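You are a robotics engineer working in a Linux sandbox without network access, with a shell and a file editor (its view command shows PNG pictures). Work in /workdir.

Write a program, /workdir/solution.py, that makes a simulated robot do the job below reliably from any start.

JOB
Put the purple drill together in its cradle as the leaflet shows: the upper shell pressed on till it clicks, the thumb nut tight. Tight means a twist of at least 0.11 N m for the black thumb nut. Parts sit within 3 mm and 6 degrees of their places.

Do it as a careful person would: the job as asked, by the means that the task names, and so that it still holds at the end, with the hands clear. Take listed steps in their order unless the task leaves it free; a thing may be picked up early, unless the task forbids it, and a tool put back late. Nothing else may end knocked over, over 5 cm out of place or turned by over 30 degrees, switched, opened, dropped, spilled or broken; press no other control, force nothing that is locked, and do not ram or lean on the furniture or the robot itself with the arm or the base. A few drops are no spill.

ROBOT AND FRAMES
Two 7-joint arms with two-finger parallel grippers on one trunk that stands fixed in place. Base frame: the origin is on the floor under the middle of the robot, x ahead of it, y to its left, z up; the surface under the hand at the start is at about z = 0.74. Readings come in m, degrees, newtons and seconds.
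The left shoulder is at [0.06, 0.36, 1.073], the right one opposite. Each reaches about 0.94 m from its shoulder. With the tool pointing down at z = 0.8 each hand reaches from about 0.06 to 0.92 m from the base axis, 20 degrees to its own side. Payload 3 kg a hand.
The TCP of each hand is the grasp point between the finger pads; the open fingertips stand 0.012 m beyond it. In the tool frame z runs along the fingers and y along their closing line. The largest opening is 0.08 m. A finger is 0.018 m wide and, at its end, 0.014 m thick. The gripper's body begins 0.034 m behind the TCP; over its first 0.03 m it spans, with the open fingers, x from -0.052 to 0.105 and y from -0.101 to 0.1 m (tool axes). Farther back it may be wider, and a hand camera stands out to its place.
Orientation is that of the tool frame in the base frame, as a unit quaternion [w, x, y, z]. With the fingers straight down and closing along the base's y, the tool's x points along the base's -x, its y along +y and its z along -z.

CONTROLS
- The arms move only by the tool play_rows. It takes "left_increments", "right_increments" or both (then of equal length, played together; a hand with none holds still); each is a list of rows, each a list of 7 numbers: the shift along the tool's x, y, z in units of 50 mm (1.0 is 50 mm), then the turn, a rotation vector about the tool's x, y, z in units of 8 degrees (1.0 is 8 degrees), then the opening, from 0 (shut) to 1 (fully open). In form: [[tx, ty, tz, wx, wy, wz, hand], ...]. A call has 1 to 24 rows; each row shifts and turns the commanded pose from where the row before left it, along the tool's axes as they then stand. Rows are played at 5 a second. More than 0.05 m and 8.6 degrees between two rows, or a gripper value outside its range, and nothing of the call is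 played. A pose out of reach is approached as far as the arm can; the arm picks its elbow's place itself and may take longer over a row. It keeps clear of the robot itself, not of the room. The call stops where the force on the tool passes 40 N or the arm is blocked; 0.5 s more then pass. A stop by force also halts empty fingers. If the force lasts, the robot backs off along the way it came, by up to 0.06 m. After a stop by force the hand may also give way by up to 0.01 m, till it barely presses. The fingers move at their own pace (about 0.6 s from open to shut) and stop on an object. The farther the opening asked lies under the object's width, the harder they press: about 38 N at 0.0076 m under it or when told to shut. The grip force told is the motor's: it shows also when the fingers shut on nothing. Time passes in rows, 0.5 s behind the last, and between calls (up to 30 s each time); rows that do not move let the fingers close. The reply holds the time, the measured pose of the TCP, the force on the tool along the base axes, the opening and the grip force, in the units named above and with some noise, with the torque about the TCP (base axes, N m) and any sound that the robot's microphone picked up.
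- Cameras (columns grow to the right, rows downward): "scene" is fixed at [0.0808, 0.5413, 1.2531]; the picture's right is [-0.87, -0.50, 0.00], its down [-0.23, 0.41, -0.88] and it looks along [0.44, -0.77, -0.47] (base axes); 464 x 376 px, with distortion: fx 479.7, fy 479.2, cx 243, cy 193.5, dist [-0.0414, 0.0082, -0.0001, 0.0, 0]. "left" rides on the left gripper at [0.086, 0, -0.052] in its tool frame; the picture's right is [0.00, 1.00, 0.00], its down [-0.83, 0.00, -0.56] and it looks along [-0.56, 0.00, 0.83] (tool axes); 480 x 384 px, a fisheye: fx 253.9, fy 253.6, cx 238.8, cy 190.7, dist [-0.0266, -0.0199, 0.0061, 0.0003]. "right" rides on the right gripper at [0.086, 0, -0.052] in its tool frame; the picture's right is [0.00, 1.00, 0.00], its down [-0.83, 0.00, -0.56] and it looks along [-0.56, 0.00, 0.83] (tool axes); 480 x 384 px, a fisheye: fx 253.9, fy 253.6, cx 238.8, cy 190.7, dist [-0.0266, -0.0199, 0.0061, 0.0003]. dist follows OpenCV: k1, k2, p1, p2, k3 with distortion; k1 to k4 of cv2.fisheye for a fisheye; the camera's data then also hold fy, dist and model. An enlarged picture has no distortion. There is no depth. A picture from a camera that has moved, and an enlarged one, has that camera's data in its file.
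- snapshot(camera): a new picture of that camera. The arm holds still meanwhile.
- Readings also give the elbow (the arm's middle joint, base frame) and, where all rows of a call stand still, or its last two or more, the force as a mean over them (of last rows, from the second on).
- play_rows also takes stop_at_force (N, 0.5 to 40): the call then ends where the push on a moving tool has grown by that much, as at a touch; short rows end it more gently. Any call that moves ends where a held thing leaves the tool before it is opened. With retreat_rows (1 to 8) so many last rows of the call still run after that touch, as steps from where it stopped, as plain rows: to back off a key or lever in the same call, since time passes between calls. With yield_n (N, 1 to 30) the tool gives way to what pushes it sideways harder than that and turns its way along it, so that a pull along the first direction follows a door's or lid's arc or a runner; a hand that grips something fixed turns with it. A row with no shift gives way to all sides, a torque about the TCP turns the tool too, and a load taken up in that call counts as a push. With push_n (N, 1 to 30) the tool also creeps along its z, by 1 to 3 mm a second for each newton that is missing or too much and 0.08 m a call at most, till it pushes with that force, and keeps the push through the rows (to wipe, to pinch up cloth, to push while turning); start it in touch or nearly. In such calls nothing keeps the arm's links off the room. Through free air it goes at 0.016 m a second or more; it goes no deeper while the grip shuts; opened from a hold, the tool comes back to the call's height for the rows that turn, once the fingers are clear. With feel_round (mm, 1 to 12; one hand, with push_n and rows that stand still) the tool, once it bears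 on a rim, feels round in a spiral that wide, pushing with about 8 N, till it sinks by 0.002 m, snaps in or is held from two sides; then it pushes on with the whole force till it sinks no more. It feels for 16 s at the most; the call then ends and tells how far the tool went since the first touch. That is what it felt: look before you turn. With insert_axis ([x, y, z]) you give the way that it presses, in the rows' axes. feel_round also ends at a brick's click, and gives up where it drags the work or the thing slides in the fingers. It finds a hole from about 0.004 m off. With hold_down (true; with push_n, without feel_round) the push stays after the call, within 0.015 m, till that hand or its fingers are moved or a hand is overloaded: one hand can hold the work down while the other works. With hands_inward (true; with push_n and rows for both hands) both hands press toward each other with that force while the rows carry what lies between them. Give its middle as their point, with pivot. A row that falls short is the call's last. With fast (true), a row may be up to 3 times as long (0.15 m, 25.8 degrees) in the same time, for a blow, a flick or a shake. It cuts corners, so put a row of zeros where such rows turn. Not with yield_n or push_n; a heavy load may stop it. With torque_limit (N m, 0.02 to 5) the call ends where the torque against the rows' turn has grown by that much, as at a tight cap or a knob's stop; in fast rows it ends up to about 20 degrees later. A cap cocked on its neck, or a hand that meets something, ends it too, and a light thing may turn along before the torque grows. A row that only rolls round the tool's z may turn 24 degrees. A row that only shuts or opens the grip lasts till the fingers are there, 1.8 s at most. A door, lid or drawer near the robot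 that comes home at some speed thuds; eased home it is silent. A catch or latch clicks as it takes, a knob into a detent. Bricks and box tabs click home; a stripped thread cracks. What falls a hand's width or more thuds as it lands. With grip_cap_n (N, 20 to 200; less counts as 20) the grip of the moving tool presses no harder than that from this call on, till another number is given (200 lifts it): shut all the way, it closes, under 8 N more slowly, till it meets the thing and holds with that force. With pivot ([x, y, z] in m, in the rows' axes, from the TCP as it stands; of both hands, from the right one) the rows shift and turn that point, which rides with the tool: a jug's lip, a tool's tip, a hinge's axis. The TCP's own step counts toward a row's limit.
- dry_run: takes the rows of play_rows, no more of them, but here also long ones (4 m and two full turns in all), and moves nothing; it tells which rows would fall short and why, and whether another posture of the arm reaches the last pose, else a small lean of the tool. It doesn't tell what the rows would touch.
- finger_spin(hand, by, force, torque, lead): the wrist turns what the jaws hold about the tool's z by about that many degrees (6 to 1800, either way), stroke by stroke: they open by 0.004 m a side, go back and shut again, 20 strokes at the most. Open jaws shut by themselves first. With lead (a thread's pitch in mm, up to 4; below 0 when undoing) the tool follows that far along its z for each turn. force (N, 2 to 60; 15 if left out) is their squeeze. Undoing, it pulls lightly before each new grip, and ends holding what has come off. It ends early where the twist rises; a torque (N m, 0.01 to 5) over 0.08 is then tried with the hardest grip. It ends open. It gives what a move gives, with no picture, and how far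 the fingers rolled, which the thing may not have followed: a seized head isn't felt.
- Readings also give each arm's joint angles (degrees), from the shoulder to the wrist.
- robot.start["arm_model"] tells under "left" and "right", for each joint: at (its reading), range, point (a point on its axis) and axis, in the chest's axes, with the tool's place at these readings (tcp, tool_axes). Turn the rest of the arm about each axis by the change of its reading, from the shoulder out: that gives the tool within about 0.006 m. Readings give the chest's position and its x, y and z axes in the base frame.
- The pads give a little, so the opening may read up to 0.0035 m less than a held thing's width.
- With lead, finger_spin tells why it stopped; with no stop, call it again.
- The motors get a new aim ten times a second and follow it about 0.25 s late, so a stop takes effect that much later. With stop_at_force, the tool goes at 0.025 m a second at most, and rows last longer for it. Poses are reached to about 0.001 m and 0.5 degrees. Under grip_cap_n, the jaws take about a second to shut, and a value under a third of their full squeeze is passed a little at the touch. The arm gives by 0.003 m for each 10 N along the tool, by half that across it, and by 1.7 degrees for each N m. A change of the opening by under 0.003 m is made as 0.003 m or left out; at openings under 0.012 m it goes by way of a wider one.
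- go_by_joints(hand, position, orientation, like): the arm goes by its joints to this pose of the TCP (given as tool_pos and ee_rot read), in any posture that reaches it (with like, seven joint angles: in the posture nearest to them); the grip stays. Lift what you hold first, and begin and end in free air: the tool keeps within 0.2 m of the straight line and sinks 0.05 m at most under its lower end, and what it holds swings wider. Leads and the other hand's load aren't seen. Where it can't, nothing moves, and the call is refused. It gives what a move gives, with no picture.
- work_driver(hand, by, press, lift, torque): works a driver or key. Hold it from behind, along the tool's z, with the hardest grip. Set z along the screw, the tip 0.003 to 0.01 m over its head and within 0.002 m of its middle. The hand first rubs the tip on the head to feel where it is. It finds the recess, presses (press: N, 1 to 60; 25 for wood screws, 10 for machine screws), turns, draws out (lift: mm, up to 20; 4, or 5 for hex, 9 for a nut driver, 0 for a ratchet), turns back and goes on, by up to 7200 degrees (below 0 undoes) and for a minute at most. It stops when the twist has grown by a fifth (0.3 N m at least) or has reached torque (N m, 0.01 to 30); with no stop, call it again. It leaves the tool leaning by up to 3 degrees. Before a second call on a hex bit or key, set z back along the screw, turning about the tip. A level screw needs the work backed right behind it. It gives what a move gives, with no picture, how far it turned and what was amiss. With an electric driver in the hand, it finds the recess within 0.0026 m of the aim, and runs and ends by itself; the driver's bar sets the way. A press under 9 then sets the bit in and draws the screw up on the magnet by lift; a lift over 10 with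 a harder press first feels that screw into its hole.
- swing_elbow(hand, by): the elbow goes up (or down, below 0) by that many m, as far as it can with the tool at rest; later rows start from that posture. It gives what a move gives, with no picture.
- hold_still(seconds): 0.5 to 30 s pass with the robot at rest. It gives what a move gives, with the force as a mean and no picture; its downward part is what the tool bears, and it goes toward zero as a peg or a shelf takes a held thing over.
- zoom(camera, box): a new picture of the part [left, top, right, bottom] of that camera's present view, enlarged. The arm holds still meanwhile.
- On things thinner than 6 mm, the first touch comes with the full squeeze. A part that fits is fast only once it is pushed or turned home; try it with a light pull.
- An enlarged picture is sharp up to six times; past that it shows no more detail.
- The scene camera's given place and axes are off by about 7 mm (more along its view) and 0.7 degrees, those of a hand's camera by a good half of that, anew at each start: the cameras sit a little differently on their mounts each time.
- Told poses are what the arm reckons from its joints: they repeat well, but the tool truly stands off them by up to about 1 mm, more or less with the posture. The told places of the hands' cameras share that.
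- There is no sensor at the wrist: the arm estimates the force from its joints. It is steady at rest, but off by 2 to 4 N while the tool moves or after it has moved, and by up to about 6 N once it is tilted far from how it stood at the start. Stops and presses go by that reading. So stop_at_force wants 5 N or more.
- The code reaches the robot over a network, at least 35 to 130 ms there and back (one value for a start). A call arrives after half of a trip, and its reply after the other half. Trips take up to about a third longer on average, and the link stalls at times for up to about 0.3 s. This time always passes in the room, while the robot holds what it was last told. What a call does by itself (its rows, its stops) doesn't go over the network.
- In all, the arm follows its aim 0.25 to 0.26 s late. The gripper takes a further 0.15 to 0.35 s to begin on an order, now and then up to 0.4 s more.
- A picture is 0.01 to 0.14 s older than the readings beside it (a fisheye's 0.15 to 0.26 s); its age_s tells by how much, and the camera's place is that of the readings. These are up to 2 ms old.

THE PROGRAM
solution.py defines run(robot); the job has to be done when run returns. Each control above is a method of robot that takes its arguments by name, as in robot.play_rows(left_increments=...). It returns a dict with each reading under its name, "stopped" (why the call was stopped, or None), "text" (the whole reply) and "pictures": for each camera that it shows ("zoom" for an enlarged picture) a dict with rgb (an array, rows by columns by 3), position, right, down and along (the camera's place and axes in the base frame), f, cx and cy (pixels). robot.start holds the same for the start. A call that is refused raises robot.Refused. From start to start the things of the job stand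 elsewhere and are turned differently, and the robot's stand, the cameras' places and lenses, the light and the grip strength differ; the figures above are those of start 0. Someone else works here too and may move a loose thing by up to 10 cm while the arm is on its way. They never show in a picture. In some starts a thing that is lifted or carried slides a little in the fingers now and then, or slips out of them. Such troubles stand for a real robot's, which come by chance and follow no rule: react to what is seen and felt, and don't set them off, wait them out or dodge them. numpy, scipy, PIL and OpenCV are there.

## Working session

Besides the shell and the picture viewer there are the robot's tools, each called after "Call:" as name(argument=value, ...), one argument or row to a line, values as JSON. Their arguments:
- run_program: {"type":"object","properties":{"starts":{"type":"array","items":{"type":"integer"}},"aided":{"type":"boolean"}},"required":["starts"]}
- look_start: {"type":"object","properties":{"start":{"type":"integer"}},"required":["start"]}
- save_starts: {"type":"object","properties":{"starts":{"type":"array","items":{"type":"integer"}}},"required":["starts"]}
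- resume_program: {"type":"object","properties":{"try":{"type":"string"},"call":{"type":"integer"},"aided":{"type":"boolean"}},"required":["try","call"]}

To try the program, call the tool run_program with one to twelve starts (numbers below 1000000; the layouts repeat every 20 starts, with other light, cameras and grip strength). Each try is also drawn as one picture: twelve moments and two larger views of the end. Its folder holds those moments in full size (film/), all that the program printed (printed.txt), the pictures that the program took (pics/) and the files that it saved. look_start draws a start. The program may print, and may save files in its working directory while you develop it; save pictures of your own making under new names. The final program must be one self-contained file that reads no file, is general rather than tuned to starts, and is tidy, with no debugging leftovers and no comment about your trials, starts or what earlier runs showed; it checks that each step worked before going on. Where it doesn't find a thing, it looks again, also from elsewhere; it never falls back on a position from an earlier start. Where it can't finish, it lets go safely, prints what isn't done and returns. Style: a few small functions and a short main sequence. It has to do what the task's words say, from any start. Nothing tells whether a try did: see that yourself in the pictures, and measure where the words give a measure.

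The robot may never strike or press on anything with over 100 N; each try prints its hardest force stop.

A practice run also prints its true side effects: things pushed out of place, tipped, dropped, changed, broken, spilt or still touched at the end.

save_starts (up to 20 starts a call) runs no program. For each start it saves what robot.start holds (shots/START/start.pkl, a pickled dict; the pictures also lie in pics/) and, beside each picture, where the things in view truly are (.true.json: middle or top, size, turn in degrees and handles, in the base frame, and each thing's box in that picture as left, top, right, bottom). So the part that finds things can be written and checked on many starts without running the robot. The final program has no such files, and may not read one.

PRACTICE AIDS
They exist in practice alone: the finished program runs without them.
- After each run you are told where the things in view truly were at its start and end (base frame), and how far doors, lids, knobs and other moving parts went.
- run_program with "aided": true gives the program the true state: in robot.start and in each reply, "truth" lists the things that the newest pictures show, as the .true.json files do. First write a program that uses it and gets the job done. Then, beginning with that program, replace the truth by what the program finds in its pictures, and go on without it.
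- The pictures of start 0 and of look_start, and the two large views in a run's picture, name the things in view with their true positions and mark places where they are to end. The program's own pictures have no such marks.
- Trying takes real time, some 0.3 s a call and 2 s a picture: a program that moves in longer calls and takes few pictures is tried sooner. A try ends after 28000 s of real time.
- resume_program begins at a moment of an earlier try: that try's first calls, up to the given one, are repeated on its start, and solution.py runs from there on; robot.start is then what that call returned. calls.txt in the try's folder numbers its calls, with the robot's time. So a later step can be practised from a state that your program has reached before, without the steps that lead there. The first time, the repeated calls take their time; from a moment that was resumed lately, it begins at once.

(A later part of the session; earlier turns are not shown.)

```bash
cd /workdir && cat src/c_vision.py src/d_arm.py
```

```text
# ---------------------------------------------------------------- pictures

# Each colour is a stretch in log(red / green), log(blue / green), counted from the mat's colour.
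COLOURS = {'mat': ((0, 0), (0.02, 0.01), 0.05), 'green': ((-0.15, -0.13), (-0.9, -0.5), 0.08),
           'grey': ((0.19, 0.16), (0.13, 0.1), 0.05), 'black': ((0.2, 0.14), (0.13, 0.07), 0.05),
           'red': ((0.62, 0.1), (1.35, -0.1), 0.14), 'blue': ((-0.02, 0.42), (-0.5, 0.6), 0.11),
           'yellow': ((0.18, -0.17), (0.35, -1.5), 0.11), 'orange': ((0.36, -0.15), (0.75, -0.8), 0.11),
           'purple': ((0.28, 0.33), (0.45, 0.6), 0.06), 'wood': ((0.33, -0.14), (0.6, -0.27), 0.08),
           'steel': ((0.17, 0.16), (0.19, -0.01), 0.06)}
CELL = 2
ON_TABLE = (4, 4, 0.2, 0.1, 0.1, 5)
ANY_HEIGHT = (4, 4, 4, 1, 1, 5)
IN_HAND = (3, 0.5, 3, 1, 6, 1)


def camera_pose(picture):
    axes = np.array([picture[key] for key in ('right', 'down', 'along')]).T
    return frame(*1000 * np.array(picture['position']), *Rotation.from_matrix(axes).as_rotvec(degrees=True))


def sample(image, pixels):
    pixels = pixels.astype(np.float32)
    return cv2.remap(image, pixels[..., 0], pixels[..., 1], cv2.INTER_LINEAR, borderMode=cv2.BORDER_REPLICATE)


class View:
    """An enlarged picture of a hand camera."""

    def __init__(self, arm, picture):
        self.arm, self.told = arm, raised(camera_pose(picture), -arm.height_error)
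        self.f, self.middle = picture['f'], np.array([picture['cx'], picture['cy']])
        self.image = cv2.GaussianBlur(picture['rgb'].astype(np.float32), (0, 0), 0.7)
        self.size = np.array(self.image.shape[1::-1])
        self.tool = self.told @ inv(arm.mount)
        level = np.log(self.image[::6, ::6] + 8).reshape(-1, 3)
        self.mat = np.median(level, axis=0) if arm.mat is None else arm.mat
        alike = np.ptp(level - self.mat, axis=1) < 0.08
        if alike.mean() > 0.1:
            self.mat = arm.mat = np.median(level[alike], axis=0)
        self.fingers = arm.blinds(self.tool)

    @property
    def pose(self):
        return self.told @ self.arm.camera_error

    def pixels(self, points):
        seen = moved(inv(self.pose), points)
        return seen[..., :2] / np.maximum(seen[..., 2:], 1) * self.f + self.middle

    def inside(self, pixels, margin=4):
        return ((pixels > margin) & (pixels < self.size - margin)).all(-1)


def find_edges(image, pixels, normals, width):
    """How far along its normal each pixel lies from the likeliest edge, and how clear that edge is."""
    steps = np.arange(-np.ceil(3 * width) - 2, np.ceil(3 * width) + 2.1, 0.5)
    across = pixels[:, None] + steps[:, None] * normals[:, None]
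    profile = sum(sample(image, across + k * normals[:, None, ::-1] * [1, -1]) for k in (-1.5, 0, 1.5)) / 3
    slope = norm(profile[:, 3:] - profile[:, :-3], axis=2)
    before, peak, after, steps = slope[:, :-2], slope[:, 1:-1], slope[:, 2:], steps[1:-4] + 0.75
    faint = 300 * np.clip(profile[:, 2:-3].mean(2) / 120, 0.2, 1)
    merit = ((peak >= after) & (peak > before)) * peak ** 2 / (peak ** 2 + faint) * np.exp(-0.5 * (steps / width) ** 2)
    best = np.arange(len(pixels)), merit.argmax(1)
    bend = np.minimum(before[best] - 2 * peak[best] + after[best], -1e-6)
    return steps[best[1]] + np.clip(0.25 * (before[best] - after[best]) / bend, -0.5, 0.5), merit[best]


def edges_in(view, shape, pose, others):
    """The shape's edge points that this view shows, and their directions."""
    eye = view.pose[:3, 3]
    points, tangents = shape.edges_from(moved(inv(pose), eye))
    placed = moved(pose, points)
    shown = view.inside(view.pixels(placed)) & ~hidden(placed, eye, [*others, *view.fingers])
    return points[shown], tangents[shown]


def edge_equations(view, points, tangents, pose, width):
    """What the edges in a view say about a small move of the shape, and of the camera."""
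    pixels = view.pixels(moved(pose, points))
    normals = (view.pixels(moved(pose, points + 0.1 * tangents)) - pixels)[:, ::-1] * [1, -1]
    normals /= norm(normals, axis=1, keepdims=True) + 1e-12
    to_camera = inv(view.pose) @ pose
    seen = moved(to_camera, points)
    scale = view.f / seen[:, 2:]
    offsets, merit = find_edges(view.image, pixels, normals, max(1.0, width * np.median(scale)))
    pull = scale * np.c_[normals, -(normals * seen[:, :2]).sum(1) / seen[:, 2]]
    own = pull @ to_camera[:3, :3]
    rows = np.c_[own, np.radians(np.cross(points, own)), -pull, -np.radians(np.cross(seen, pull))]
    return rows, offsets, merit


def fit(shape, pose, views, slack, others=(), width=2.0, calibrate=False, axes=None):
    """The pose at which the shape's edges lie on those in the views, and how well they do (0 to 1).

    slack says how far the given pose may be off along and about the axes (the base's, if none are given),
    width how far to look for an edge. With calibrate, the camera's place on the hand is corrected too.
    """
    turn = (pose if axes is None else inv(axes) @ pose)[:3, :3]
    camera_slack = (4, 4, 4, 0.5, 0.5, 0.5) if calibrate else (1e-6,) * 6
    prior = block_diag(turn, turn, np.eye(6)) / np.r_[slack, camera_slack][:, None]
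    total = np.zeros(12)
    for widths in np.geomspace(width, 0.4, 6), (0.3, 0.25, 0.25):
        edges = [(view, *edges_in(view, shape, pose, others)) for view in views]
        edges = [shown for shown in edges if len(shown[1]) > 15]
        if not edges:
            return pose, 0.0
        for width in widths:
            rows, offsets, merit = map(np.concatenate, zip(*(edge_equations(*e, pose, width) for e in edges)))
            trust = np.sqrt(merit) / 3
            step = np.linalg.lstsq(np.r_[rows * trust[:, None], prior],
                                   np.r_[offsets * trust, -prior @ total], rcond=None)[0]
            total += step
            pose = pose @ frame(*step[:6])
            if calibrate:
                views[0].arm.camera_error = views[0].arm.camera_error @ frame(*step[6:])
    return pose, merit.sum() / (len(merit) + 5)


def likeliest(shape, poses, view, others, step, count=6):
    """The first of the poses, and those at which the shape's edges meet most edges in the view."""
    points, tangents = edges_in(view, shape, poses[0], others)
    if len(points) < 15:
        return poses[:1]
    points, tangents = (values[::len(points) // 200 + 1] for values in (points, tangents))
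    scale = step * view.f / norm(moved(inv(view.pose) @ poses[0], points), axis=1).mean()
    smooth = cv2.GaussianBlur(view.image, (0, 0), 0.25 * scale)
    pixels, ahead = (view.pixels(np.array([moved(pose, points + k * tangents) for pose in poses])) for k in (0, 0.1))
    normals = (ahead - pixels)[..., ::-1] * [1, -1]
    normals *= 0.4 * scale / (norm(normals, axis=2, keepdims=True) + 1e-12)
    contrast = norm(sample(smooth, pixels + normals) - sample(smooth, pixels - normals), axis=2)
    scores, found = (contrast / (contrast + 30)).mean(1), [0]
    for _ in range(count):
        scores[np.abs(pixels - pixels[found[-1]]).max((1, 2)) < 1.5 * scale] = 0
        found.append(scores.argmax())
    return [poses[k] for k in found]


def best_fit(shape, poses, view, slack, others=(), step=1, axes=None):
    """The best fit from any of the poses, which lie about step apart; the first of them is the expected one."""
    fits = [fit(shape, start, [view], slack, others, 0.8 * step, axes=axes)
            for start in likeliest(shape, poses, view, others, step)]
    return max(fits, key=lambda found: found[1] + 0.02 * (found is fits[0]))


def colour_maps(image, mat):
    """For each colour, how well each pixel matches it (0 to 1)."""
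    level = np.log(image + 8) - mat
    tint, light = level[..., ::2] - level[..., 1:2], level.mean(-1)
    maps = {}
    for name, (a, b, spread) in COLOURS.items():
        a, way = np.float32(a), np.float32(np.subtract(b, a))
        off = tint - a - np.clip((tint - a) @ way / (way @ way), 0, 1)[..., None] * way
        maps[name] = np.exp(-0.5 * (off ** 2).sum(-1) / (spread * np.clip(0.5 - light, 1, 2)) ** 2)
    maps['mat'] *= np.clip(3 * light + 3.7, 0, 1)
    maps['grey'] *= np.clip(1.5 * light + 1, 0.2, 1)
    maps['black'] *= np.clip(0.7 - 2 * light, 0.1, 1)
    maps['grey'] = np.maximum(maps['grey'], (image.min(-1) > 215) & (image.max(-1) > 245))
    maps['steel'] = np.maximum(maps['steel'], maps['grey'])
    maps['green'] = np.max([maps['green'], 0.5 * maps['grey'], 0.5 * maps['black']], axis=0)
    return maps


class Chart:
    """The colours of a view, laid out on a level grid a little over the table."""

    def __init__(self, view, table):
        self.view, self.eye, self.height = view, view.pose[:3, 3], table + 12
        rays = np.c_[(box(0, view.size[0], 0, view.size[1], 0, 0)[:, :2] - view.middle) / view.f, np.ones(8)]
        rays = rays @ view.pose[:3, :3].T
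        rim = self.eye[:2] + rays[:, :2] / np.maximum(-rays[:, 2:], 0.3) * (self.eye[2] - self.height)
        self.origin = rim.min(0)
        self.size = tuple(np.int32(np.ptp(rim, axis=0) / CELL)[::-1])
        pixels = view.pixels(self.places(np.dstack(np.indices(self.size)[::-1])))
        self.seen = view.inside(pixels, 1) & ~self.cover(view.fingers)
        self.colours = colour_maps(sample(view.image, pixels), view.mat)

    def places(self, cells):
        return np.insert(self.origin + CELL * cells, 2, self.height, axis=-1)

    def cells(self, points):
        stretch = (self.eye[2] - self.height) / np.maximum(self.eye[2] - points[..., 2:], 5)
        return (self.eye[:2] + (points - self.eye)[..., :2] * stretch - self.origin) / CELL

    def cover(self, solids):
        """Where these solids stand in the view."""
        canvas = np.zeros(self.size, np.uint8)
        for solid in solids:
            cv2.fillConvexPoly(canvas, cv2.convexHull(np.int32(self.cells(solid.corners).round())), 1)
        return canvas > 0

    def stencil(self, shape, pose):
        """Where each colour of the shape would show, and the mat around it; also the corner cell of that."""
        solids = sorted(shape.at(pose), key=lambda solid: -norm(solid.centre - self.eye))
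        cells = self.cells(moved(pose, shape.corners))
        corner = np.int32(cells.min(0)) - 4
        canvas = np.zeros(np.int32(cells.max(0) - corner + 6)[::-1], np.uint8)
        for solid in solids:
            cv2.fillConvexPoly(canvas, cv2.convexHull(np.int32((self.cells(solid.corners) - corner).round())),
                               1 + shape.colours.index(solid.colour))
        masks = {colour: canvas == k for k, colour in enumerate(shape.colours, 1) if (canvas == k).any()}
        masks['mat'] = (cv2.dilate(canvas, np.ones((5, 5))) > 0) & (canvas == 0)
        return masks, corner

    def evidence(self, shape, others):
        """The colour maps for this shape, less what the other things account for, and undecided where they hide it."""
        open_view, unexplained = self.seen & ~self.cover(others), np.float32(self.seen)
        for solid in sorted(others, key=lambda solid: solid.centre[2]):
            covered = self.seen & self.cover([solid])
            unexplained[covered] = np.maximum(0, 1 - 2 * self.colours[solid.colour][covered])
        maps = {colour: np.maximum(unexplained * self.colours[colour], 0.25 * ~open_view) for colour in shape.colours}
        maps['mat'] = np.where(open_view, self.colours['mat'], 0.6)
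        return {colour: np.float32(image) for colour, image in maps.items()}

    def match(self, shape, pose, maps, reach):
        """How well the colours fit, for each shift of the pose by up to reach cells."""
        masks, corner = self.stencil(shape, pose)
        size = np.add(masks['mat'].shape[::-1], 2 * reach)
        total = weights = 0
        for colour, mask in masks.items():
            patch = cv2.warpAffine(maps[colour], np.c_[np.eye(2), reach - corner], tuple(size),
                                   flags=cv2.INTER_NEAREST, borderValue=0.6 if colour == 'mat' else 0.25)
            weight = np.sqrt(mask.sum())
            total += weight * np.log(0.1 + cv2.matchTemplate(patch, np.float32(mask / mask.sum()), cv2.TM_CCORR))
            weights += weight
        return np.exp(total / weights) - 0.1

    def candidates(self, shape, rest, maps):
        """The likeliest poses of the shape, going by its colours, when it lies as rest does."""
        if any((maps[colour] > 0.4).sum() < 3 for colour in shape.colours if colour not in ('grey', 'yellow')):
            return
        middle, reach = self.origin + CELL * np.array(self.size[::-1]) / 2, max(self.size) // 2
        rough = np.max([self.match(shape, frame(*middle, rz=yaw) @ rest, maps, reach)
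                        for yaw in range(0, 360, 20)], axis=0)
        for _ in range(3):
            _, best, _, cell = cv2.minMaxLoc(rough)
            if best < 0.38:
                return
            cv2.circle(rough, cell, int(0.5 * shape.length / CELL), 0, -1)
            spot, found = middle + CELL * (np.array(cell) - reach), []
            for yaw in range(0, 360, 8):
                _, merit, _, shift = cv2.minMaxLoc(self.match(shape, frame(*spot, rz=yaw) @ rest, maps, 9))
                found.append((merit, frame(*spot + CELL * (np.array(shift) - 9), rz=yaw) @ rest))
            merits = np.array([merit for merit, _ in found])
            peaks = (merits == maximum_filter(merits, 5, mode='wrap')) & (merits > max(0.45, 0.85 * merits.max()))
            yield from (found[k][1] for k in np.argsort(-merits * peaks)[:4] if peaks[k])


def search(shape, rests, charts, others, guesses=(), slack=ON_TABLE, least=0.2):
    """The matches for the shape in these charts, the best first: each a merit (0 to 1) and a pose."""
    matches = []
    for chart in charts:
        maps = chart.evidence(shape, others)
        for pose in [*guesses, *(pose for rest in rests for pose in chart.candidates(shape, rest, maps))]:
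            pose, edges = fit(shape, pose, [chart.view], slack, others, width=2.5)
            matches.append((edges * chart.match(shape, pose, maps, 1).max(), pose))
    return sorted((match for match in matches if match[0] > least), key=lambda match: -match[0])


def at_any_height(rests):
    """These ways of lying on the table, and the same on the open and on the shut drill."""
    return [raised(rest, rise) for rest in rests for rise in (0, 37, 62)]


def level_starts(shape, rests, charts, others):
    """Likely poses of the shape, if it lies level at some height."""
    for rest in rests:
        for _, pose in search(shape, at_any_height([rest]), charts[:1], others, slack=ANY_HEIGHT)[:4]:
            ray = charts[0].eye - pose[:3, 3]
            along = [frame(*ray / ray[2] * rise) @ pose for rise in sorted(range(-24, 25), key=abs)]
            yield from likeliest(shape, along, charts[1].view, others, 2, count=2)


def edge_maps(view, place):
    """For each of eight directions, how near each pixel is to a clear edge that runs that way."""
    scale = view.f / norm(place - view.pose[:3, 3])
    smooth = cv2.GaussianBlur(view.image, (0, 0), 0.3 * scale)
    slope = np.stack([cv2.Scharr(smooth, -1, *order) for order in ((1, 0), (0, 1))], -1) * np.float32(scale / 32)
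    faint, near, maps = 100 * np.clip(smooth.mean(2) / 120, 0.2, 1), np.ones((int(3 * scale) | 1,) * 2), []
    for angle in np.arange(8) * np.pi / 8:
        along, across = (((slope @ np.float32([np.cos(a), np.sin(a)])) ** 2).sum(2) for a in (angle, angle + np.pi / 2))
        clear = np.maximum(0, across - 3 * along) / (across + faint)
        maps.append(cv2.GaussianBlur(cv2.dilate(clear, near), (0, 0), scale))
    return np.array(maps)


def edge_votes(shape, pose, view, maps, shifts):
    """How well the shape's edges meet those in the view, for each of these shifts of the pose."""
    eye = moved(inv(pose), view.pose[:3, 3])
    points, tangents = (values[::len(values) // 50 + 1] for values in shape.edges_from(eye))
    pixels, ahead = (view.pixels(moved(pose, points + k * tangents)) for k in (0, 0.1))
    direction = np.int32(np.arctan2(*(ahead - pixels).T[::-1]) * 8 / np.pi + 8.5) % 8
    offsets = np.int32(view.pixels(pose[:3, 3] + shifts) - view.pixels(pose[:3, 3]))
    strides = [1, view.size[0]]
    first = direction * view.size.prod() + np.int32(pixels) @ strides
    return maps.take(first[:, None] + offsets @ strides, mode='clip').sum(0) / (len(points) + 1)


def leaning_starts(shape, rests, charts, others):
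    """Likely poses of the shape, if it is turned just anyhow at the place where its colours show."""
    colours = [chart.evidence(shape, others) for chart in charts]
    poses = [pose for rest in at_any_height(rests) for pose in charts[0].candidates(shape, rest, colours[0])]
    if not poses:
        return []
    place = max(poses, key=lambda pose: sum(chart.match(shape, pose, maps, 3).max()
                                            for chart, maps in zip(charts, colours)))[:3, 3]
    views = [(chart.view, edge_maps(chart.view, place)) for chart in charts]
    shifts, found = np.array(list(product(range(-21, 22, 3), repeat=3))), []
    for turn in Rotation.random(1500, 0).as_rotvec(degrees=True):
        votes = sum(edge_votes(shape, frame(*place, *turn), *view, shifts) for view in views)
        found.append((votes.max(), frame(*place + shifts[votes.argmax()], *turn)))
    return [pose for _, pose in sorted(found, key=lambda match: -match[0])[:20]]


def recognise(shape, rests, charts, others, guesses=()):
    """The poses that fit a shape which may lie anyhow, the best first. Only the first chart is from straight above."""
    views, found = [chart.view for chart in charts], []
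    for start in *guesses, *level_starts(shape, rests, charts, others), *leaning_starts(shape, rests, charts, others):
        pose, merit = fit(shape, start, views, (4, 4, 4, 10, 10, 10), others, width=2.5)
        if merit > 0.38 and all(view.inside(view.pixels(pose[:3, 3])) for view in views):
            edges = sum(len(edges_in(view, shape, pose, others)[0]) for view in views)
            found.append((np.sqrt(edges) * (merit - 0.33), pose))
    return [pose for _, pose in sorted(found, key=lambda match: -match[0])]


def seen_shift(shape, a, b, view, others):
    """How far the shape's edges move across the view between two poses."""
    points, tangents = edges_in(view, shape, a, others)
    if not len(points):
        return 0
    across = np.cross(tangents @ a[:3, :3].T, moved(a, points) - view.pose[:3, 3])
    return np.percentile(np.abs(((moved(b, points) - moved(a, points)) * across).sum(1)) / norm(across, axis=1), 90)


def clutter(charts, known, table, behind):
    """Points on what stands on the mat besides the known solids. Paper beyond x = behind is a leaning leaflet."""
    grid = np.dstack([*np.mgrid[200:1100:5, -800:700:5], np.full((180, 300), table + 12)]).astype(float)
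    seen, busy, paper = np.zeros((3, 180, 300))
    for chart in charts:
        bare = np.maximum(chart.colours['mat'], chart.colours['green'] > 0.55) > 0.1
        bare |= cv2.dilate(np.uint8(chart.cover(known)), np.ones((11, 11))) > 0
        layers = np.float32(np.dstack([chart.seen, ~bare, chart.colours['grey']]) * chart.seen[..., None])
        layers = sample(np.pad(layers, ((1, 1), (1, 1), (0, 0))), chart.cells(grid) + 1)
        seen, busy, paper = seen + layers[..., 0], busy + layers[..., 1], paper + layers[..., 2]
    busy = cv2.morphologyEx(np.uint8((seen > 0.9) & (busy > 0.8 * seen)), cv2.MORPH_OPEN, np.ones((3, 3))) > 0
    paper = (busy & (cv2.blur(busy * paper / (seen + 1e-9), (21, 9)) > 0.27) & (grid[..., 0] > behind))
    depth = 5 * np.cumsum(np.cumsum(paper, axis=0) > 0, axis=0)
    busy |= (depth > 0) & (depth < 200)
    grid[..., 2] = table + np.where(depth > 0, np.minimum(1.95 * depth, 270), 72)
    walls = grid[busy & (cv2.erode(np.uint8(busy), np.ones((3, 3))) == 0)]
    points = np.vstack([grid[::2, ::2][busy[::2, ::2]], *(walls - [0, 0, drop] for drop in range(0, 270, 20))])
    return points[points[:, 2] > table]


# ---------------------------------------------------------------- arms

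DOWN = frame(ry=180)


def tool_pose(position, yaw, lean=(0, 0)):
    """The tool pointing down, turned by yaw, then leant about the base's x and y."""
    return frame(*position, *lean) @ frame(rz=yaw) @ DOWN


def lean_of(pose):
    axis = np.cross([0, 0, -1], pose[:3, 2])[:2]
    return axis / (norm(axis) + 1e-12) * np.degrees(np.arccos(np.clip(-pose[2, 2], -1, 1)))


@cache
def hand_boxes(opening):
    """The hand as boxes in the tool frame: x0, x1, y0, y1, z0, z1."""
    finger = np.array([(-9, 9, 0, 14.5, -8, 12), (-10, 10, 8, 21, -13, -5), (-11, 11, 8, 27, -34, -13)])
    finger = finger + np.array([0, 0, 1, 1, 0, 0]) * opening / 2
    body = [(-24, 24, -104, 104, -64, -34), (-33, 33, -104, 104, -100, -52), (-53, -29, -18, 18, -72, -38),
            (66, 106, -17, 17, -75, -34), (25, 80, -8, 8, -100, -55), (-75, 75, -105, 105, -140, -100),
            (-60, 60, -60, 60, -300, -140)]
    return np.vstack([finger, finger[:, [0, 1, 3, 2, 4, 5]] * [1, 1, -1, -1, 1, 1], body])


class Arm:
    """One arm with its gripper and its camera."""

    def __init__(self, robot, side):
        self.robot, self.side = robot, side
        self.sign = 1 if side == 'left' else -1
        start = robot.start
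        self.shoulder = 1000 * np.add(start['chest position'], start['arm_model'][side]['point'][0])
        self.heard_click, self.height_error = False, 0
        self.note(start)
        self.aim, self.grip = self.pose, 80
        self.lens = start['pictures'][side]
        self.mounts = [inv(self.pose) @ camera_pose(self.lens)]
        self.camera_error = np.eye(4)
        self.mat = self.shell = self.load = self.held = self.seemed = self.plainness = self.width = None

    def note(self, reply):
        w, x, y, z = reply[self.side + '_ee_rot']
        self.pose = frame(*1000 * np.array(reply[self.side + '_tool_pos']) - [0, 0, self.height_error],
                          *Rotation.from_quat([x, y, z, w]).as_rotvec(degrees=True))
        self.opening = 1000 * reply[self.side + '_opening']
        self.heard_click |= 'snap' in reply['text']
        self.reply = reply
        return reply

    def agree_with(self, other):
        """From now on reckon heights as the other arm does."""
        error = (self.shell - other.shell)[2, 3]
        self.pose, self.aim, self.shell = (raised(pose, -error) for pose in (self.pose, self.aim, self.shell))
        self.height_error += error

    @property
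    def mount(self):
        """Where the robot says that the camera sits on the tool."""
        return frame(*np.median([unframe(mount) for mount in self.mounts], axis=0))

    def blinds(self, pose):
        """The parts of the hand that stand in its camera's view."""
        return [Solid('black', box(*limits)).at(pose) for limits in hand_boxes(self.opening)[:7]]

    def stretch(self, pose):
        """The distance from the shoulder to the wrist."""
        joint = moved(pose, np.array([0, 0, -207])) - self.shoulder
        along = joint @ pose[:3, 2]
        return np.hypot(along, np.sqrt(joint @ joint - along ** 2) - 88)

    def spare_reach(self, pose):
        return min(719 - self.stretch(pose), self.stretch(pose) - 230)

    def wrist_yaw(self, pose):
        """The tool's yaw, unwound as the wrist holds it, and how far that is from the wrist's middle."""
        out = pose[:3, 3] - self.shoulder
        middle = np.degrees(np.arctan2(out[1], out[0])) - 45 * self.sign
        yaw = unframe(frame(0, 0, 0, *-lean_of(pose)) @ pose @ DOWN)[5]
        off = (yaw - middle + 180) % 360 - 180
        return middle + off, abs(off)

    def reaches(self, pose):
        return self.spare_reach(pose) > 8 and self.wrist_yaw(pose)[1] < 157

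    def drawn_in(self, pose, spare=25):
        """The pose, brought nearer to the shoulder if it is too far out, or away if it is too near."""
        way = (self.shoulder - pose[:3, 3])[:2] * np.sign(self.stretch(pose) - 470)
        for _ in range(200):
            if self.spare_reach(pose) >= spare:
                break
            pose = frame(*2 * way / norm(way)) @ pose
        return pose

    def line(self, start, goal, step):
        """Evenly spaced poses from start to goal that keep the wrist within its range."""
        a, b = (np.r_[pose[:3, 3], self.wrist_yaw(pose)[0], lean_of(pose)] for pose in (start, goal))
        n = int(max(norm(b[:3] - a[:3]) / step, (abs(b[3] - a[3]) + norm(b[4:] - a[4:])) / 7.5)) + 1
        return [tool_pose(v[:3], v[3], v[4:]) for v in np.linspace(a, b, n + 1)[1:]]

    def play(self, poses, **options):
        """Lead the tool through the poses. Returns why it was stopped, or None."""
        rows = []
        for pose in poses:
            rows.append([*map(float, unframe(inv(self.aim) @ pose) / [50, 50, 50, 8, 8, 8]), self.grip / 80])
            self.aim = pose
        for i in range(0, len(rows), 24):
            reply = self.note(self.robot.play_rows(**{self.side + '_increments': rows[i:i + 24]}, **options))
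            if reply['stopped']:
                self.aim = self.pose
                return reply['stopped']
        slack = unframe(inv(self.aim) @ self.pose)
        self.aim = self.aim @ frame(*slack * (0.3 if np.abs(slack).max() < 4 else 1))
        return None

    def move(self, goal, step=40, **options):
        return self.play(self.line(self.aim, goal, step), **options)

    def feel(self, goal, step, force):
        """Move gently till a touch. The force is a rough estimate, so a touch counts only if it comes twice."""
        return all(self.move(goal, step, stop_at_force=force) for _ in range(2))

    def go(self, stops):
        """Move through free air by way of these poses."""
        stopped = self.play([self.drawn_in(pose, 5)
                             for a, b in zip([self.aim, *stops], stops) for pose in self.line(a, b, 32)])
        if stopped:
            raise Mishap(f'the {self.side} arm was stopped: {stopped}')

    def settle(self, goal, points=np.zeros((1, 3)), tolerance=0.4):
        """Repeat a move until these points, which ride with the tool, are level with their goal."""
        for _ in range(12):
            self.go([goal])
            if np.abs(moved(self.pose, points) - moved(goal, points))[:, :2].max() < tolerance:
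                return

    def raise_elbow(self):
        """Keep the elbow up. Returns False if the shoulder has wound itself the wrong way round."""
        self.note(self.robot.swing_elbow(hand=self.side, by=0.3))
        angles = self.reply[self.side + '_joint angles']
        return abs(angles[2]) < 75

    def unwind(self):
        """Take up the present pose again, in a posture like the one at the start."""
        position, orientation = (list(self.reply[self.side + key]) for key in ('_tool_pos', '_ee_rot'))
        self.note(self.robot.go_by_joints(hand=self.side, position=position, orientation=orientation,
                                          like=self.robot.start[self.side + '_joint angles']))
        self.aim = self.pose

        self.grip = float(np.clip(opening, 0, 80))
        self.play([self.aim])

    def rest(self, seconds=0.5):
        return self.note(self.robot.hold_still(seconds=seconds))

    def look(self, points, margin=8):
        """An enlarged picture of the place where these points are."""
        self.rest()
        lens, (height, width) = self.lens, self.lens['rgb'].shape[:2]
        camera = self.pose @ self.mount @ self.camera_error
        behind = hidden(points, camera[:3, 3], self.blinds(self.pose)[-1:])
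        seen = moved(inv(camera), points if behind.all() else points[~behind])
        side = norm(seen[:, :2], axis=1, keepdims=True) + 1e-9
        angle = np.minimum(np.arctan2(side, seen[:, 2:]), 1)
        angle *= np.polyval([*lens['dist'][::-1], 1], angle ** 2)
        pixels = seen[:, :2] / side * angle * lens['f'] + [lens['cx'], lens['cy']]
        middle = np.clip((pixels.min(0) + pixels.max(0)) / 2, 30, [width - 30, height - 30])
        half = np.maximum(np.ptp(pixels, axis=0) / 2 + margin, 30)
        corners = np.clip([middle - half, middle + half], 0, [width, height])
        picture = self.robot.zoom(camera=self.side, box=[int(v) for v in corners.ravel()])['pictures']['zoom']
        view = View(self, picture)
        if self.shell is None:
            self.mounts.append(inv(self.pose) @ view.told)
        return view
```

```bash
cd /workdir && sed -n 1,330p src/e_bench.py
```

```text
# ---------------------------------------------------------------- the bench

class Bench:
    """The two arms and all that is known about the things on the table."""

    def __init__(self, robot):
        self.robot = robot
        self.arms = [Arm(robot, 'right'), Arm(robot, 'left')]
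        self.parts = drill_parts()
        self.table = 740.0
        self.shell = self.stand = None
        self.clutter = np.zeros((0, 3))

    def things(self, but=(), shell=True):
        known = [(LOWER_SHELL, self.shell if shell else None), (STAND, self.stand)]
        known += [(part.shape, part.pose) for part in self.parts if part not in but]
        return [(shape, pose) for shape, pose in known if pose is not None]

    def solids(self, *but, shell=True):
        return [solid for shape, pose in self.things(but, shell) for solid in shape.at(pose)]

    def points(self, *but):
        points = np.vstack([np.zeros((0, 3)), *(moved(pose, shape.skin) for shape, pose in self.things(but))])
        return thinned(points[points[:, 2] > self.table + 2])

    def outlook(self, part):
        """The points on all other things as they will stand at this part's turn."""
        earlier = self.parts[:self.parts.index(part)]
        seated = [moved(self.shell @ frame(*other.seat), other.shape.skin) for other in earlier]
        return thinned(np.vstack([self.points(part, *earlier), *seated]))

    def upright(self, shape):
        return frame(z=self.table - shape.bottom(np.eye(4)))

    def stands(self, part, pose):
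        """Whether the part would stand upright on the table at this pose."""
        return tilt_of(pose) < 1 and part.shape.bottom(pose) < self.table + 3.5

    def borne(self, part, pose):
        """Whether the table or some other thing would bear the part at this pose."""
        gap = part.shape.bottom(pose) - self.table
        return gap > -2.5 and (gap < 3.5 or KDTree(self.points(part)).query(moved(pose, part.shape.skin))[0].min() < 6)

    def vacant(self, part, pose):
        """Whether the other parts leave room for this one at this pose."""
        points = moved(pose, part.shape.skin)
        inside = [solid.contains(points) for solid in self.solids(part, shell=False) if solid.colour != 'wood']
        return np.any(inside, axis=0).mean() < 0.3

    def nearer_arm(self, place):
        return min(self.arms, key=lambda arm: norm(place[:2] - arm.shoulder[:2]) + 100 * arm.sign)

    def park(self, arm):
        home = tool_pose((400, 450 * arm.sign, self.table + 330), -90 * arm.sign)
        if apart(arm.pose, home)[0] > 20:
            self.glide(arm, home)
            if not arm.raise_elbow():
                arm.unwind()

    def travel(self, arm, goal):
        """Take the hand to goal, with the other one out of its way."""
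        self.park(next(other for other in self.arms if other is not arm))
        self.glide(arm, goal)
        if not arm.raise_elbow():
            self.park(arm)
            self.glide(arm, goal)
            arm.raise_elbow()

    def glide(self, arm, goal):
        """Go up, across and down, no higher than the things on the way make it necessary."""
        boxes = hand_boxes(max(arm.opening, arm.grip))
        if arm.load:
            corners = moved(arm.held, arm.load.shape.corners)
            boxes = np.vstack([boxes, np.c_[corners.min(0), corners.max(0)].ravel()])
        points = np.vstack([self.points(arm.load), self.clutter])
        routes = []
        for rise, back in product((0, 15, 30, 50, 80, 120), (0, 100)):
            top = max(arm.aim[2, 3], goal[2, 3]) + rise
            first, last = (arm.drawn_in(raised(pose, top - pose[2, 3]), 5) for pose in (arm.aim, goal))
            way = arm.line(first, last, 10)
            stops = [first, frame(x=-back) @ way[len(way) // 2], last]
            way = [first, *arm.line(*stops[:2], 15), *arm.line(*stops[1:], 15)]
            high = points[points[:, 2] > top - 150]
            routes.append((min(self.room(pose, boxes, high) for pose in way), stops))
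            if routes[-1][0] > 12:
                break
        first, middle, last = max(routes, key=lambda route: route[0])[1]
        for leg in [first], [middle, last], [goal]:
            if max(apart(arm.aim, leg[-1])) > 1:
                arm.go(leg)

    def room(self, tool, boxes, points):
        """How much room these boxes about the tool have, to the table and to these points."""
        return min(clearance(tool, boxes, points), 2 * (extents(tool, boxes)[0][:, 2].min() - self.table))

    def look_at(self, arm, points, yaw, slant, distance):
        """A view of these points, with the hand turned inward by yaw and the camera at a slant to the vertical."""
        turn = tool_pose((0, 0, 0), -arm.sign * yaw) @ frame(ry=22 - slant)
        back, middle = -(turn @ frame(ry=-22))[:3, 2], (points.min(0) + points.max(0)) / 2
        for farther in range(0, 200, 20):
            tool = arm.drawn_in(frame(*middle + (distance + farther) * back) @ turn @ frame(*-arm.mount[:3, 3]), 35)
            if clearance(tool, hand_boxes(80), self.clutter) > 12:
                break
        self.travel(arm, tool)
        return arm.look(points)

    def look_down(self, arm, place, reach=200, height=400):
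        """A view of the table around this place, taken from straight above."""
        out = place[:2] - arm.shoulder[:2]
        yaw = min(180, 195 - arm.sign * np.degrees(np.arctan2(out[1], out[0])))
        return self.look_at(arm, box(-reach, reach, -reach, reach, 0, 0) + [*place[:2], self.table], yaw, 0, height)

    def survey(self, shift=(0, 0)):
        """Views that cover the part of the table which the arms reach."""
        right, left = self.arms
        tiles = [(left, 470, 330), (left, 770, 330), (right, 470, -230), (right, 470, -510),
                 (right, 770, -510), (right, 770, -230), (right, 770, 50), (right, 470, 50)]
        return [self.look_down(arm, np.add((x, y), shift)) for arm, x, y in tiles]

    def charts(self, views):
        return [Chart(view, self.table) for view in views]

    def calibrate(self, arm):
        """See the empty shell from all round, to learn its place and the camera's place on the hand."""
        points = moved(self.shell, LOWER_SHELL.points[LOWER_SHELL.points[:, 2] < 1])
        points = np.vstack([points, moved(self.shell, np.array([*STUD, 30]))])
        views = [self.look_at(arm, points, yaw, slant, 205)
                 for yaw, slant in ((180, -3), (170, 30), (100, 5), (80, 40), (0, 15), (-10, 45), (-55, 25))]
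        pose, merit = calibrated(arm, views, self.shell)
        if merit < 0.5:
            raise Mishap(f'the {arm.side} camera did not make out the lower shell')
        arm.shell = self.shell = pose
        self.table = pose[2, 3] - SHELL_HEIGHT

    def explore(self):
        """Find the cradle, the parts and whatever else stands about."""
        for arm in self.arms:
            arm.raise_elbow()
        for shift in (0, 0), (-60, 90), (40, -90):
            views = self.survey(shift)
            matches = search(LOWER_SHELL, [self.upright(LOWER_SHELL)], self.charts(views), [],
                             slack=(6, 6, 8, 0.3, 0.3, 5))
            if matches:
                break
        else:
            raise Mishap('the cradle was not found')
        self.shell = raised(matches[0][1], self.table + SHELL_HEIGHT - matches[0][1][2, 3])
        self.clutter = clutter(self.charts(views), self.solids(), self.table, self.shell[0, 3] + 120)
        right, left = self.arms
        self.calibrate(left)
        self.calibrate(right)
        left.agree_with(right)
        charts = self.charts(views)
        for part in sorted(self.parts, key=lambda part: -part.shape.length):
            part.pose = self.spot(part, charts)
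        for part in self.parts:
            if part.pose is None:
                self.find(part)
        self.clutter = clutter(charts, self.solids(), self.table, self.shell[0, 3] + 120)

    def spot(self, part, charts, guesses=()):
        """Where these charts show the part standing upright on the table (the slider in its stand), or None."""
        shape, stand = part.shape, self.stand
        if shape is SLIDER:
            shape, self.stand = SLIDER_IN_STAND, None
        matches = search(shape, [self.upright(shape)], charts, self.solids(part), guesses)
        self.stand = matches[0][1] if matches and shape is SLIDER_IN_STAND else stand
        return matches[0][1] if matches else None

    def sweeps(self, part):
        """Views of the place where the part was, then of the whole table."""
        if part.pose is not None:
            yield [self.look_down(self.nearer_arm(part.pose[:3, 3]), part.pose[:3, 3])]
        for shift in (-50, 80), (30, -70):
            yield self.survey(shift)

    def find(self, part):
        """Search for the part, however it may lie, on the table or on the drill."""
        rests = [raised(rest, self.table) for rest in part.rests()]
        guesses = [] if part.pose is None else [(0.35, part.pose)]
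        for charts in map(self.charts, self.sweeps(part)):
            if part.shape is SLIDER:
                self.spot(part, charts)
            matches = search(part.shape, at_any_height(rests), charts, self.solids(part), slack=ANY_HEIGHT, least=0.12)
            places = []
            for _, pose in sorted(matches + guesses, key=lambda match: -match[0]):
                if all(norm(pose[:2, 3] - place[:2]) > 25 for place in places):
                    places.append(pose[:3, 3])
            if any(self.identify(part, place, rests) for place in places[:4]):
                return
            guesses = []
        raise Mishap(f'the {part.name} was not found')

    def identify(self, part, place, rests):
        """See this place from three sides. If the part is there, note how it lies."""
        arm, reach = self.nearer_arm(place), part.shape.length / 2 + 30
        around = box(-reach, reach, -reach, reach, 0, 0) + place
        views = [self.look_down(arm, place, reach + 10, 250)]
        views += [self.look_at(arm, around, yaw, 28, 215) for yaw in (110, 0)]
        guesses = [] if part.pose is None else [part.pose]
        poses = recognise(part.shape, rests, self.charts(views), self.solids(part), guesses)
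        pose = next((pose for pose in poses if self.borne(part, pose) and self.vacant(part, pose)), None)
        if pose is None:
            return False
        pose = min((pose @ same for same in part.likenesses()), key=tilt_of)
        up = np.eye(3)[np.abs(pose[2, :3]).argmax()] * np.sign(pose[2, :3])
        if pose[2, :3] @ up > np.cos(np.radians(5)):
            pose = pose @ frame(0, 0, 0, *np.degrees(np.cross(up, pose[2, :3])))
            gap = part.shape.bottom(pose) - self.table
            pose = raised(pose, -gap if gap < 1.2 else 0)
        part.pose, part.upset = pose, not self.stands(part, pose)
        return True

    def locate(self, part):
        """Measure the part from close above, and search for it if it is no longer as it was."""
        was = part.pose
        if not part.upset:
            view = self.look_down(self.nearer_arm(was[:3, 3]), was[:3, 3], part.shape.length / 2 + 35, 240)
            pose = self.spot(part, self.charts([view]), [was, was @ frame(rz=180)])
            if pose is not None and apart(was, pose)[0] < 15:
                part.pose = pose
                return
        self.find(part)


def calibrated(arm, views, pose):
    """Correct the camera's place on the hand by its views of the lower shell. Returns the shell's pose and merit."""
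    shifts = sorted(product(range(-18, 19, 2), range(-18, 19, 2), range(-24, 25, 4)), key=norm)
    seemed = [best_fit(LOWER_SHELL, [frame(*view.pose[:3, :3] @ shift) @ pose for shift in shifts], view,
                       (8, 8, 8, 0.5, 0.5, 1.5), step=2.5)[0] for view in views]

    def misfit(v):
        gaps = [(view.told @ frame(*v[6:]) @ inv(view.pose) @ seen - pose @ frame(*v[:6]))[:3, 3]
                for view, seen in zip(views, seemed)]
        return np.r_[np.ravel(gaps), v / [9, 9, 3, 0.01, 0.01, 0.01, 4, 4, 8, 0.4, 0.4, 0.4]]

    best = least_squares(misfit, np.zeros(12), loss='soft_l1').x
    arm.camera_error = frame(*best[6:])
    return fit(LOWER_SHELL, pose @ frame(*best[:6]), views, (3, 3, 3, 0.3, 0.3, 1), width=2, calibrate=True)


# ---------------------------------------------------------------- choosing a grip

RELEASE = 6
HEMMED_IN = 70
RELEASE_LEANS = np.array([DOWN @ frame(ry=pitch) @ frame(rx=roll)
                          for pitch in range(-24, 73, 3) for roll in range(-30, 31, 6)])


@dataclass
class Plan:
    """The arm takes the part with the tool at grip (in the part's frame) and lets go lift above goal.

    Only a grip that is square to the part's faces is good enough for seating it.
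    A drag takes the part to goal as well, with the shut fingers resting on it at grip.
    """
    cost: float
    arm: Arm
    grip: np.ndarray
    width: float
    square: bool = False
    opening: float = None
    goal: np.ndarray = None
    lift: float = 0
    action: str = 'seat'


@cache
def upright_holds(bench, part):
    """Every way in which an arm could hold the upright part, the plainest first."""
    found = []
    for grip in part.grips:
        pitches, rolls, slides = range(-30, 31, 6), range(-24, 25, 6), np.unique(grip.slide * np.linspace(-1, 1, 5))
        for flip, pitch, roll, depth, slide in product((0, 180), pitches, rolls, grip.depths, slides):
            skew = 0 if grip.round else np.radians(abs(roll))
            if depth - grip.width / 2 * np.tan(skew) < 3:
                continue
            pivot = 0 if grip.round else depth / 2
            tool = (frame(*grip.point, rz=grip.yaw + flip) @ DOWN @ frame(z=pivot, rx=roll)
                    @ frame(x=slide, z=-pivot, ry=pitch) @ frame(z=depth - 12))
            cost = (grip.cost + 0.7 * abs(pitch) + 1.2 * abs(roll) + 60 * skew + 2 * abs(slide)
                    + min(6, 3 * (grip.depths[0] - depth)))
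            width = grip.width * np.cos(skew) + depth * np.sin(skew)
            found += [Plan(cost + 3 * (arm.sign + 1), arm, tool, width, skew == 0) for arm in bench.arms]
    return sorted(found, key=lambda plan: plan.cost)


def pinch(shape, tool):
    """The tool centred on what lies between its pads, and the width of that; None if the pads would not hold it."""
    points = moved(inv(tool), shape.skin)
    points = points[(np.abs(points[:, 0]) < 10) & (np.abs(points[:, 2]) < 13)]
    core = points[(np.abs(points[:, 0]) < 7) & (points[:, 2] < 10)]
    if len(core) < 10 or not np.ptp(points[:, 1]) - 0.4 < np.ptp(core[:, 1]) < 70:
        return None
    low, high = core[:, 1].min(), core[:, 1].max()
    pads = core[core[:, 1] < low + 0.7], core[core[:, 1] > high - 0.7]
    if min(map(len, pads)) < 6 or norm((pads[0].mean(0) - pads[1].mean(0))[::2]) > 3:
        return None
    return tool @ frame(y=(low + high) / 2), high - low


def righting(part, grip, width):
    """The most nearly upright way to put the part down from this grip: the cost, the pose over height 0, the fall."""
    downs = inv(RELEASE_LEANS)[:, :3, 2] * -1
    hand = np.vstack([box(*limits) for limits in hand_boxes(width + RELEASE)])
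    lowest = (moved(inv(grip), part.shape.corners) @ downs.T).max(0)
    lifts = np.maximum(0, (hand @ downs.T).max(0) + 2.5 - lowest)
    ups = np.array([(inv(grip) @ same)[:3, 2] for same in part.likenesses()])
    tilts = np.degrees(np.arccos(np.clip((ups @ -downs.T).max(0), -1, 1)))
    costs = tilts + 1.5 * lifts + 4 * np.maximum(0, lifts - 8) + 4 * (1 - downs[:, 2])
    best = costs.argmin()
    return costs[best], raised(RELEASE_LEANS[best], lowest[best]) @ inv(grip), lifts[best]


def closing_lines(up):
    """The directions of a part along which the fingers might close, when this direction of it points up."""
    level, found = [axis for axis in np.eye(3) if abs(axis @ up) < 0.7], []
    rolled = [moved(frame(0, 0, 0, *axis * roll), np.cross(axis, up)) for axis in level for roll in (0, -22, 22)]
    for way in level + rolled:
        if abs(way @ up) < 0.45 and all(abs(way @ other) < 0.99 * norm(way) for other in found):
            found.append(way / norm(way))
    return [side * way for way in found for side in (1, -1)]


@cache
def righting_holds(bench, part, up):
    """Every way to hold the part when this direction of it points up; first those that set it most nearly upright."""
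    up, found = np.array(up) / norm(up), []
    for way in closing_lines(up):
```

```bash
cd /workdir && sed -n 331,530p src/e_bench.py
```

```text
        square, across = np.eye(4), np.cross(up, way) / norm(np.cross(up, way))
        square[:3, :3] = np.array([across, way, np.cross(across, way)]).T
        points = moved(inv(square), part.shape.corners)
        low, high = points.min(0), points.max(0)
        for x, tip, pitch in product(np.linspace(low[0] + 6, high[0] - 6, 5), np.linspace(low[2] + 7, high[2] - 1, 5),
                                     range(-24, 49, 6)):
            tool = square @ frame(x, 0, tip - 9 * np.sin(np.radians(abs(pitch))), ry=pitch) @ frame(z=-12)
            held = pinch(part.shape, tool)
            if held:
                cost = righting(part, *held)[0] + 0.15 * abs(pitch) + (norm(held[0][:3, 3]) / 8) ** 2
                found += [Plan(cost + 3 * (arm.sign + 1), arm, *held) for arm in bench.arms]
    found.sort(key=lambda plan: plan.cost)
    return [replace(plan, cost=0.6 * (plan.cost - found[0].cost)) for plan in found]


def holds(bench, part):
    if tilt_of(part.pose) < 1:
        return upright_holds(bench, part)
    return righting_holds(bench, part, tuple(part.pose[2, :3].round(2)))


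def strain(bench, arm, tool):
    """What it costs to be at the limit of the arm's reach, or close to the clutter."""
    if not arm.reaches(tool):
        return np.inf
    return (0.5 * max(0, 35 - arm.spare_reach(tool)) + 0.3 * max(0, arm.wrist_yaw(tool)[1] - 135)
            + np.interp(clearance(tool, hand_boxes(50), bench.clutter), (0, 1, 3, 8), (300, 40, 15, 0)))


def mistrust(part, arm, grip):
    """What it costs to try again what has been tried on this part in vain."""
    return 10 * sum(other is arm and max(apart(tried, grip)) < 15 for other, tried in part.tried_grips) ** 2


def taking(bench, plan, part, pose, points):
    """The plan, with the opening that gets the fingers round the part at this pose."""
    tool = pose @ plan.grip
    if (not plan.arm.reaches(tool) or bench.room(tool, hand_boxes(plan.width + 3), points) < 0.3
            or clearance(plan.grip, hand_boxes(plan.width + 2), part.shape.skin, 1) < 0.2):
        return replace(plan, cost=np.inf)
    spare, side = max((min(side, bench.room(tool, hand_boxes(plan.width + 2 * side), points)), side)
                      for side in (6, 4, 2.5, 1.5))
    cost = (strain(bench, plan.arm, tool) + 3 * max(0, 4 - spare) ** 2 + apart(plan.arm.pose, tool)[1] / 40
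            + mistrust(part, plan.arm, plan.grip))
    return replace(plan, cost=plan.cost + cost, opening=plan.width + 2 * side)


def leaving(bench, plan, goal, drop, points):
    """The plan, with the least height over goal at which the fingers can let go."""
    cost = strain(bench, plan.arm, goal @ plan.grip)
    for lift in range(drop + 1) if cost < np.inf else ():
        if bench.room(raised(goal, lift) @ plan.grip, hand_boxes(plan.width + RELEASE), points) > 1.2:
            return replace(plan, cost=plan.cost + cost + 1.5 * lift, goal=goal, lift=lift)
    return replace(plan, cost=np.inf)


def cheapest(plans, step, limit=np.inf):
    """The best that step makes of these plans, which come in the order of their costs."""
    best = Plan(np.inf, None, None, 0)
    for plan in plans:
        if plan.cost >= min(best.cost, limit):
            break
        best = min(best, step(plan), key=lambda plan: plan.cost)
    return best


def easiest(bench, part, points, limit=np.inf):
    """The easiest way to take the part from among these points."""
    return cheapest(holds(bench, part), lambda plan: taking(bench, plan, part, part.pose, points), limit)


def seating(bench, plan, part, points):
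    if plan.cost == np.inf or not plan.square:
        return replace(plan, cost=np.inf)
    seats = [plan.arm.shell @ frame(*part.seat, rz=turn) for turn in part.turns]
    seats = sorted(seats, key=lambda seat: plan.arm.wrist_yaw(seat @ plan.grip)[1])[:6]
    return min((leaving(bench, plan, seat, part.drop, points) for seat in seats), key=lambda plan: plan.cost)


def free_places(bench, part, points):
    """Bare places on the mat where the part could be set down, the handiest first."""
    places = np.mgrid[440:700:20, -460:460:20].reshape(2, -1).T
    space = KDTree(np.vstack([points, bench.clutter])[:, :2]).query(places)[0] - part.shape.length / 2
    cost = (norm(places - bench.shell[:2, 3], axis=1) + 0.5 * norm(places - part.pose[:2, 3], axis=1)
            + 20 * np.maximum(0, 45 - space))
    return places[np.argsort(cost)[:64:8]]


def setting_aside(bench, plan, part):
    """The plan, ending at a free place, with the part as nearly upright as can be and easy to seat from there."""
    now, later = bench.points(part), bench.outlook(part)
    second = cheapest(upright_holds(bench, part), lambda plan: seating(bench, plan, part, later))
    rest, fall = bench.upright(part.shape), 0
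    if bench.room(rest @ plan.grip, hand_boxes(plan.width + RELEASE), np.zeros((0, 3))) < 1 or tilt_of(plan.grip) < 135:
        _, rest, fall = righting(part, plan.grip, plan.width)
        rest = frame(*-rest[:2, 3], bench.table + fall) @ rest

    def cost(goal):
        again = taking(bench, second, part, goal, later).cost if tilt_of(goal) < 1 and second.arm else 0
        return (min(1000, leaving(bench, replace(plan, cost=0), goal, 3, now).cost) + min(200, again)
                + 0.003 * norm(lean_of(goal @ plan.grip)) * plan.arm.wrist_yaw(goal @ plan.grip)[1])

    goals = [frame(*place, rz=yaw) @ rest for place in free_places(bench, part, np.vstack([now, later]))
             for yaw in range(0, 360, 30)]
    return replace(plan, goal=min(goals, key=cost), action='set down')


def touching(bench, plan, pose, points):
    """What it costs to rest the shut fingers on the part at this pose."""
    tool = pose @ plan.grip
    return strain(bench, plan.arm, tool) if bench.room(tool, hand_boxes(0), points) > 2.5 else np.inf


def fingertip_stances(bench, part, points):
    """Every way to rest the shut fingers on top of the part's middle, the easiest first."""
    body, found = moved(part.pose, part.shape.skin), []
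    middle = body.mean(0)[:2]
    top = body[norm(body[:, :2] - middle, axis=1) < 7, 2].max()
    for yaw, pitch, roll in product(range(0, 360, 15), (0, 12, -12, 24, -24, 36), (0, 10, -10, 20, -20)):
        tool = frame(*middle, top, rz=yaw) @ DOWN @ frame(ry=pitch) @ frame(rx=roll)
        grip = inv(part.pose) @ tool @ frame(*np.sign(tool[2, :2].round(3)) * (9, 14), -12)
        if clearance(grip, hand_boxes(0), part.shape.skin, 1) > -1:
            for arm in bench.arms:
                plan = Plan(abs(pitch) + 1.5 * abs(roll) + 3 * (arm.sign + 1), arm, grip, 0, action='drag')
                cost = touching(bench, plan, part.pose, points) + mistrust(part, arm, grip)
                found.append(replace(plan, cost=plan.cost + cost))
    return sorted(found, key=lambda plan: plan.cost)


def drawing(bench, plan, part, shift, points):
    """The plan, with the fingers drawing the part along by this shift."""
    path = [frame(*share * shift) @ part.pose for share in (0.25, 0.5, 0.75, 1)]
    return replace(plan, cost=plan.cost + max(touching(bench, plan, pose, points) for pose in path), goal=path[-1])


def dragging(bench, part, limit):
    """The best drag that makes a hemmed-in part easier to take, or None."""
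    if part.shape.bottom(part.pose) > bench.table + 1.5:
        return None
    points, later, best = bench.points(part), bench.outlook(part), Plan(min(limit, 200), None, None, 0)
    stances = fingertip_stances(bench, part, points)
    body = thinned(moved(part.pose, part.shape.skin), (4, 4, 500))[:, :2]
    obstacles = np.vstack([points, bench.clutter])
    obstacles = KDTree(obstacles[obstacles[:, 2] > part.shape.bottom(part.pose) + 3, :2])
    gap = min(4, obstacles.query(body)[0].min() - 1.5)
    axis = part.pose[:2, np.abs(part.pose[2, :3]).argmin()]
    heading = np.degrees(np.arctan2(axis[1], axis[0]))
    for distance, way in product((20, 40, 65, 100, 150), ring(0, 0, 0, 1, heading, heading + 360)[:-1:2, :2]):
        if any(obstacles.query(body + gone * way)[0].min() < gap for gone in range(5, distance + 6, 5)):
            continue
        pull = cheapest(stances, lambda plan: drawing(bench, plan, part, distance * way, points), 2 * best.cost)
        cost = 0.5 * pull.cost + 0.15 * distance
        if cost < best.cost and pull.goal[0, 3] > 400:
            cost += cheapest(holds(bench, part)[::3], lambda plan: taking(bench, plan, part, pull.goal, later),
                             min(best.cost - cost, 70)).cost
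            best = min(best, replace(pull, cost=cost), key=lambda plan: plan.cost)
    return best if best.arm else None


def choose(bench, part, seat):
    """The best thing to do with the part: take it to its seat if it may go there, set it aside, or drag it free."""
    points, plans = bench.points(part), holds(bench, part)
    first = easiest(bench, part, points)
    freeing = first.cost > HEMMED_IN and dragging(bench, part, first.cost)
    if freeing:
        return freeing
    if first.cost == np.inf:
        raise Mishap(f'there is no way to grip the {part.name}')
    if seat and tilt_of(part.pose) < 1:
        limit = first.cost + cheapest(plans, lambda plan: seating(bench, plan, part, points)).cost + 35
        direct = cheapest(
            plans, lambda plan: seating(bench, taking(bench, plan, part, part.pose, points), part, points), limit)
        if direct.cost < limit:
            return direct
    return setting_aside(bench, first, part)


def in_the_way(bench):
    """A part to move first: one that would be hemmed in at its turn, or a neighbour that hems it in."""
    loose = [part for part in bench.parts if not part.seated]
    for part in loose:
        wanted = min(200, easiest(bench, part, bench.outlook(part), 90).cost - 35)
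        if wanted < 5:
            continue
        if easiest(bench, part, bench.points(part), wanted).cost < wanted:
            return part
        for other in loose:
            if (other is not part and apart(other.pose, part.pose)[0] < 200
                    and easiest(bench, part, bench.points(part, other), wanted).cost < min(wanted, HEMMED_IN)
                    and easiest(bench, other, bench.points(other), HEMMED_IN).cost < HEMMED_IN):
                return other
        if wanted == 200 and dragging(bench, part, wanted):
            return part
    return None
```

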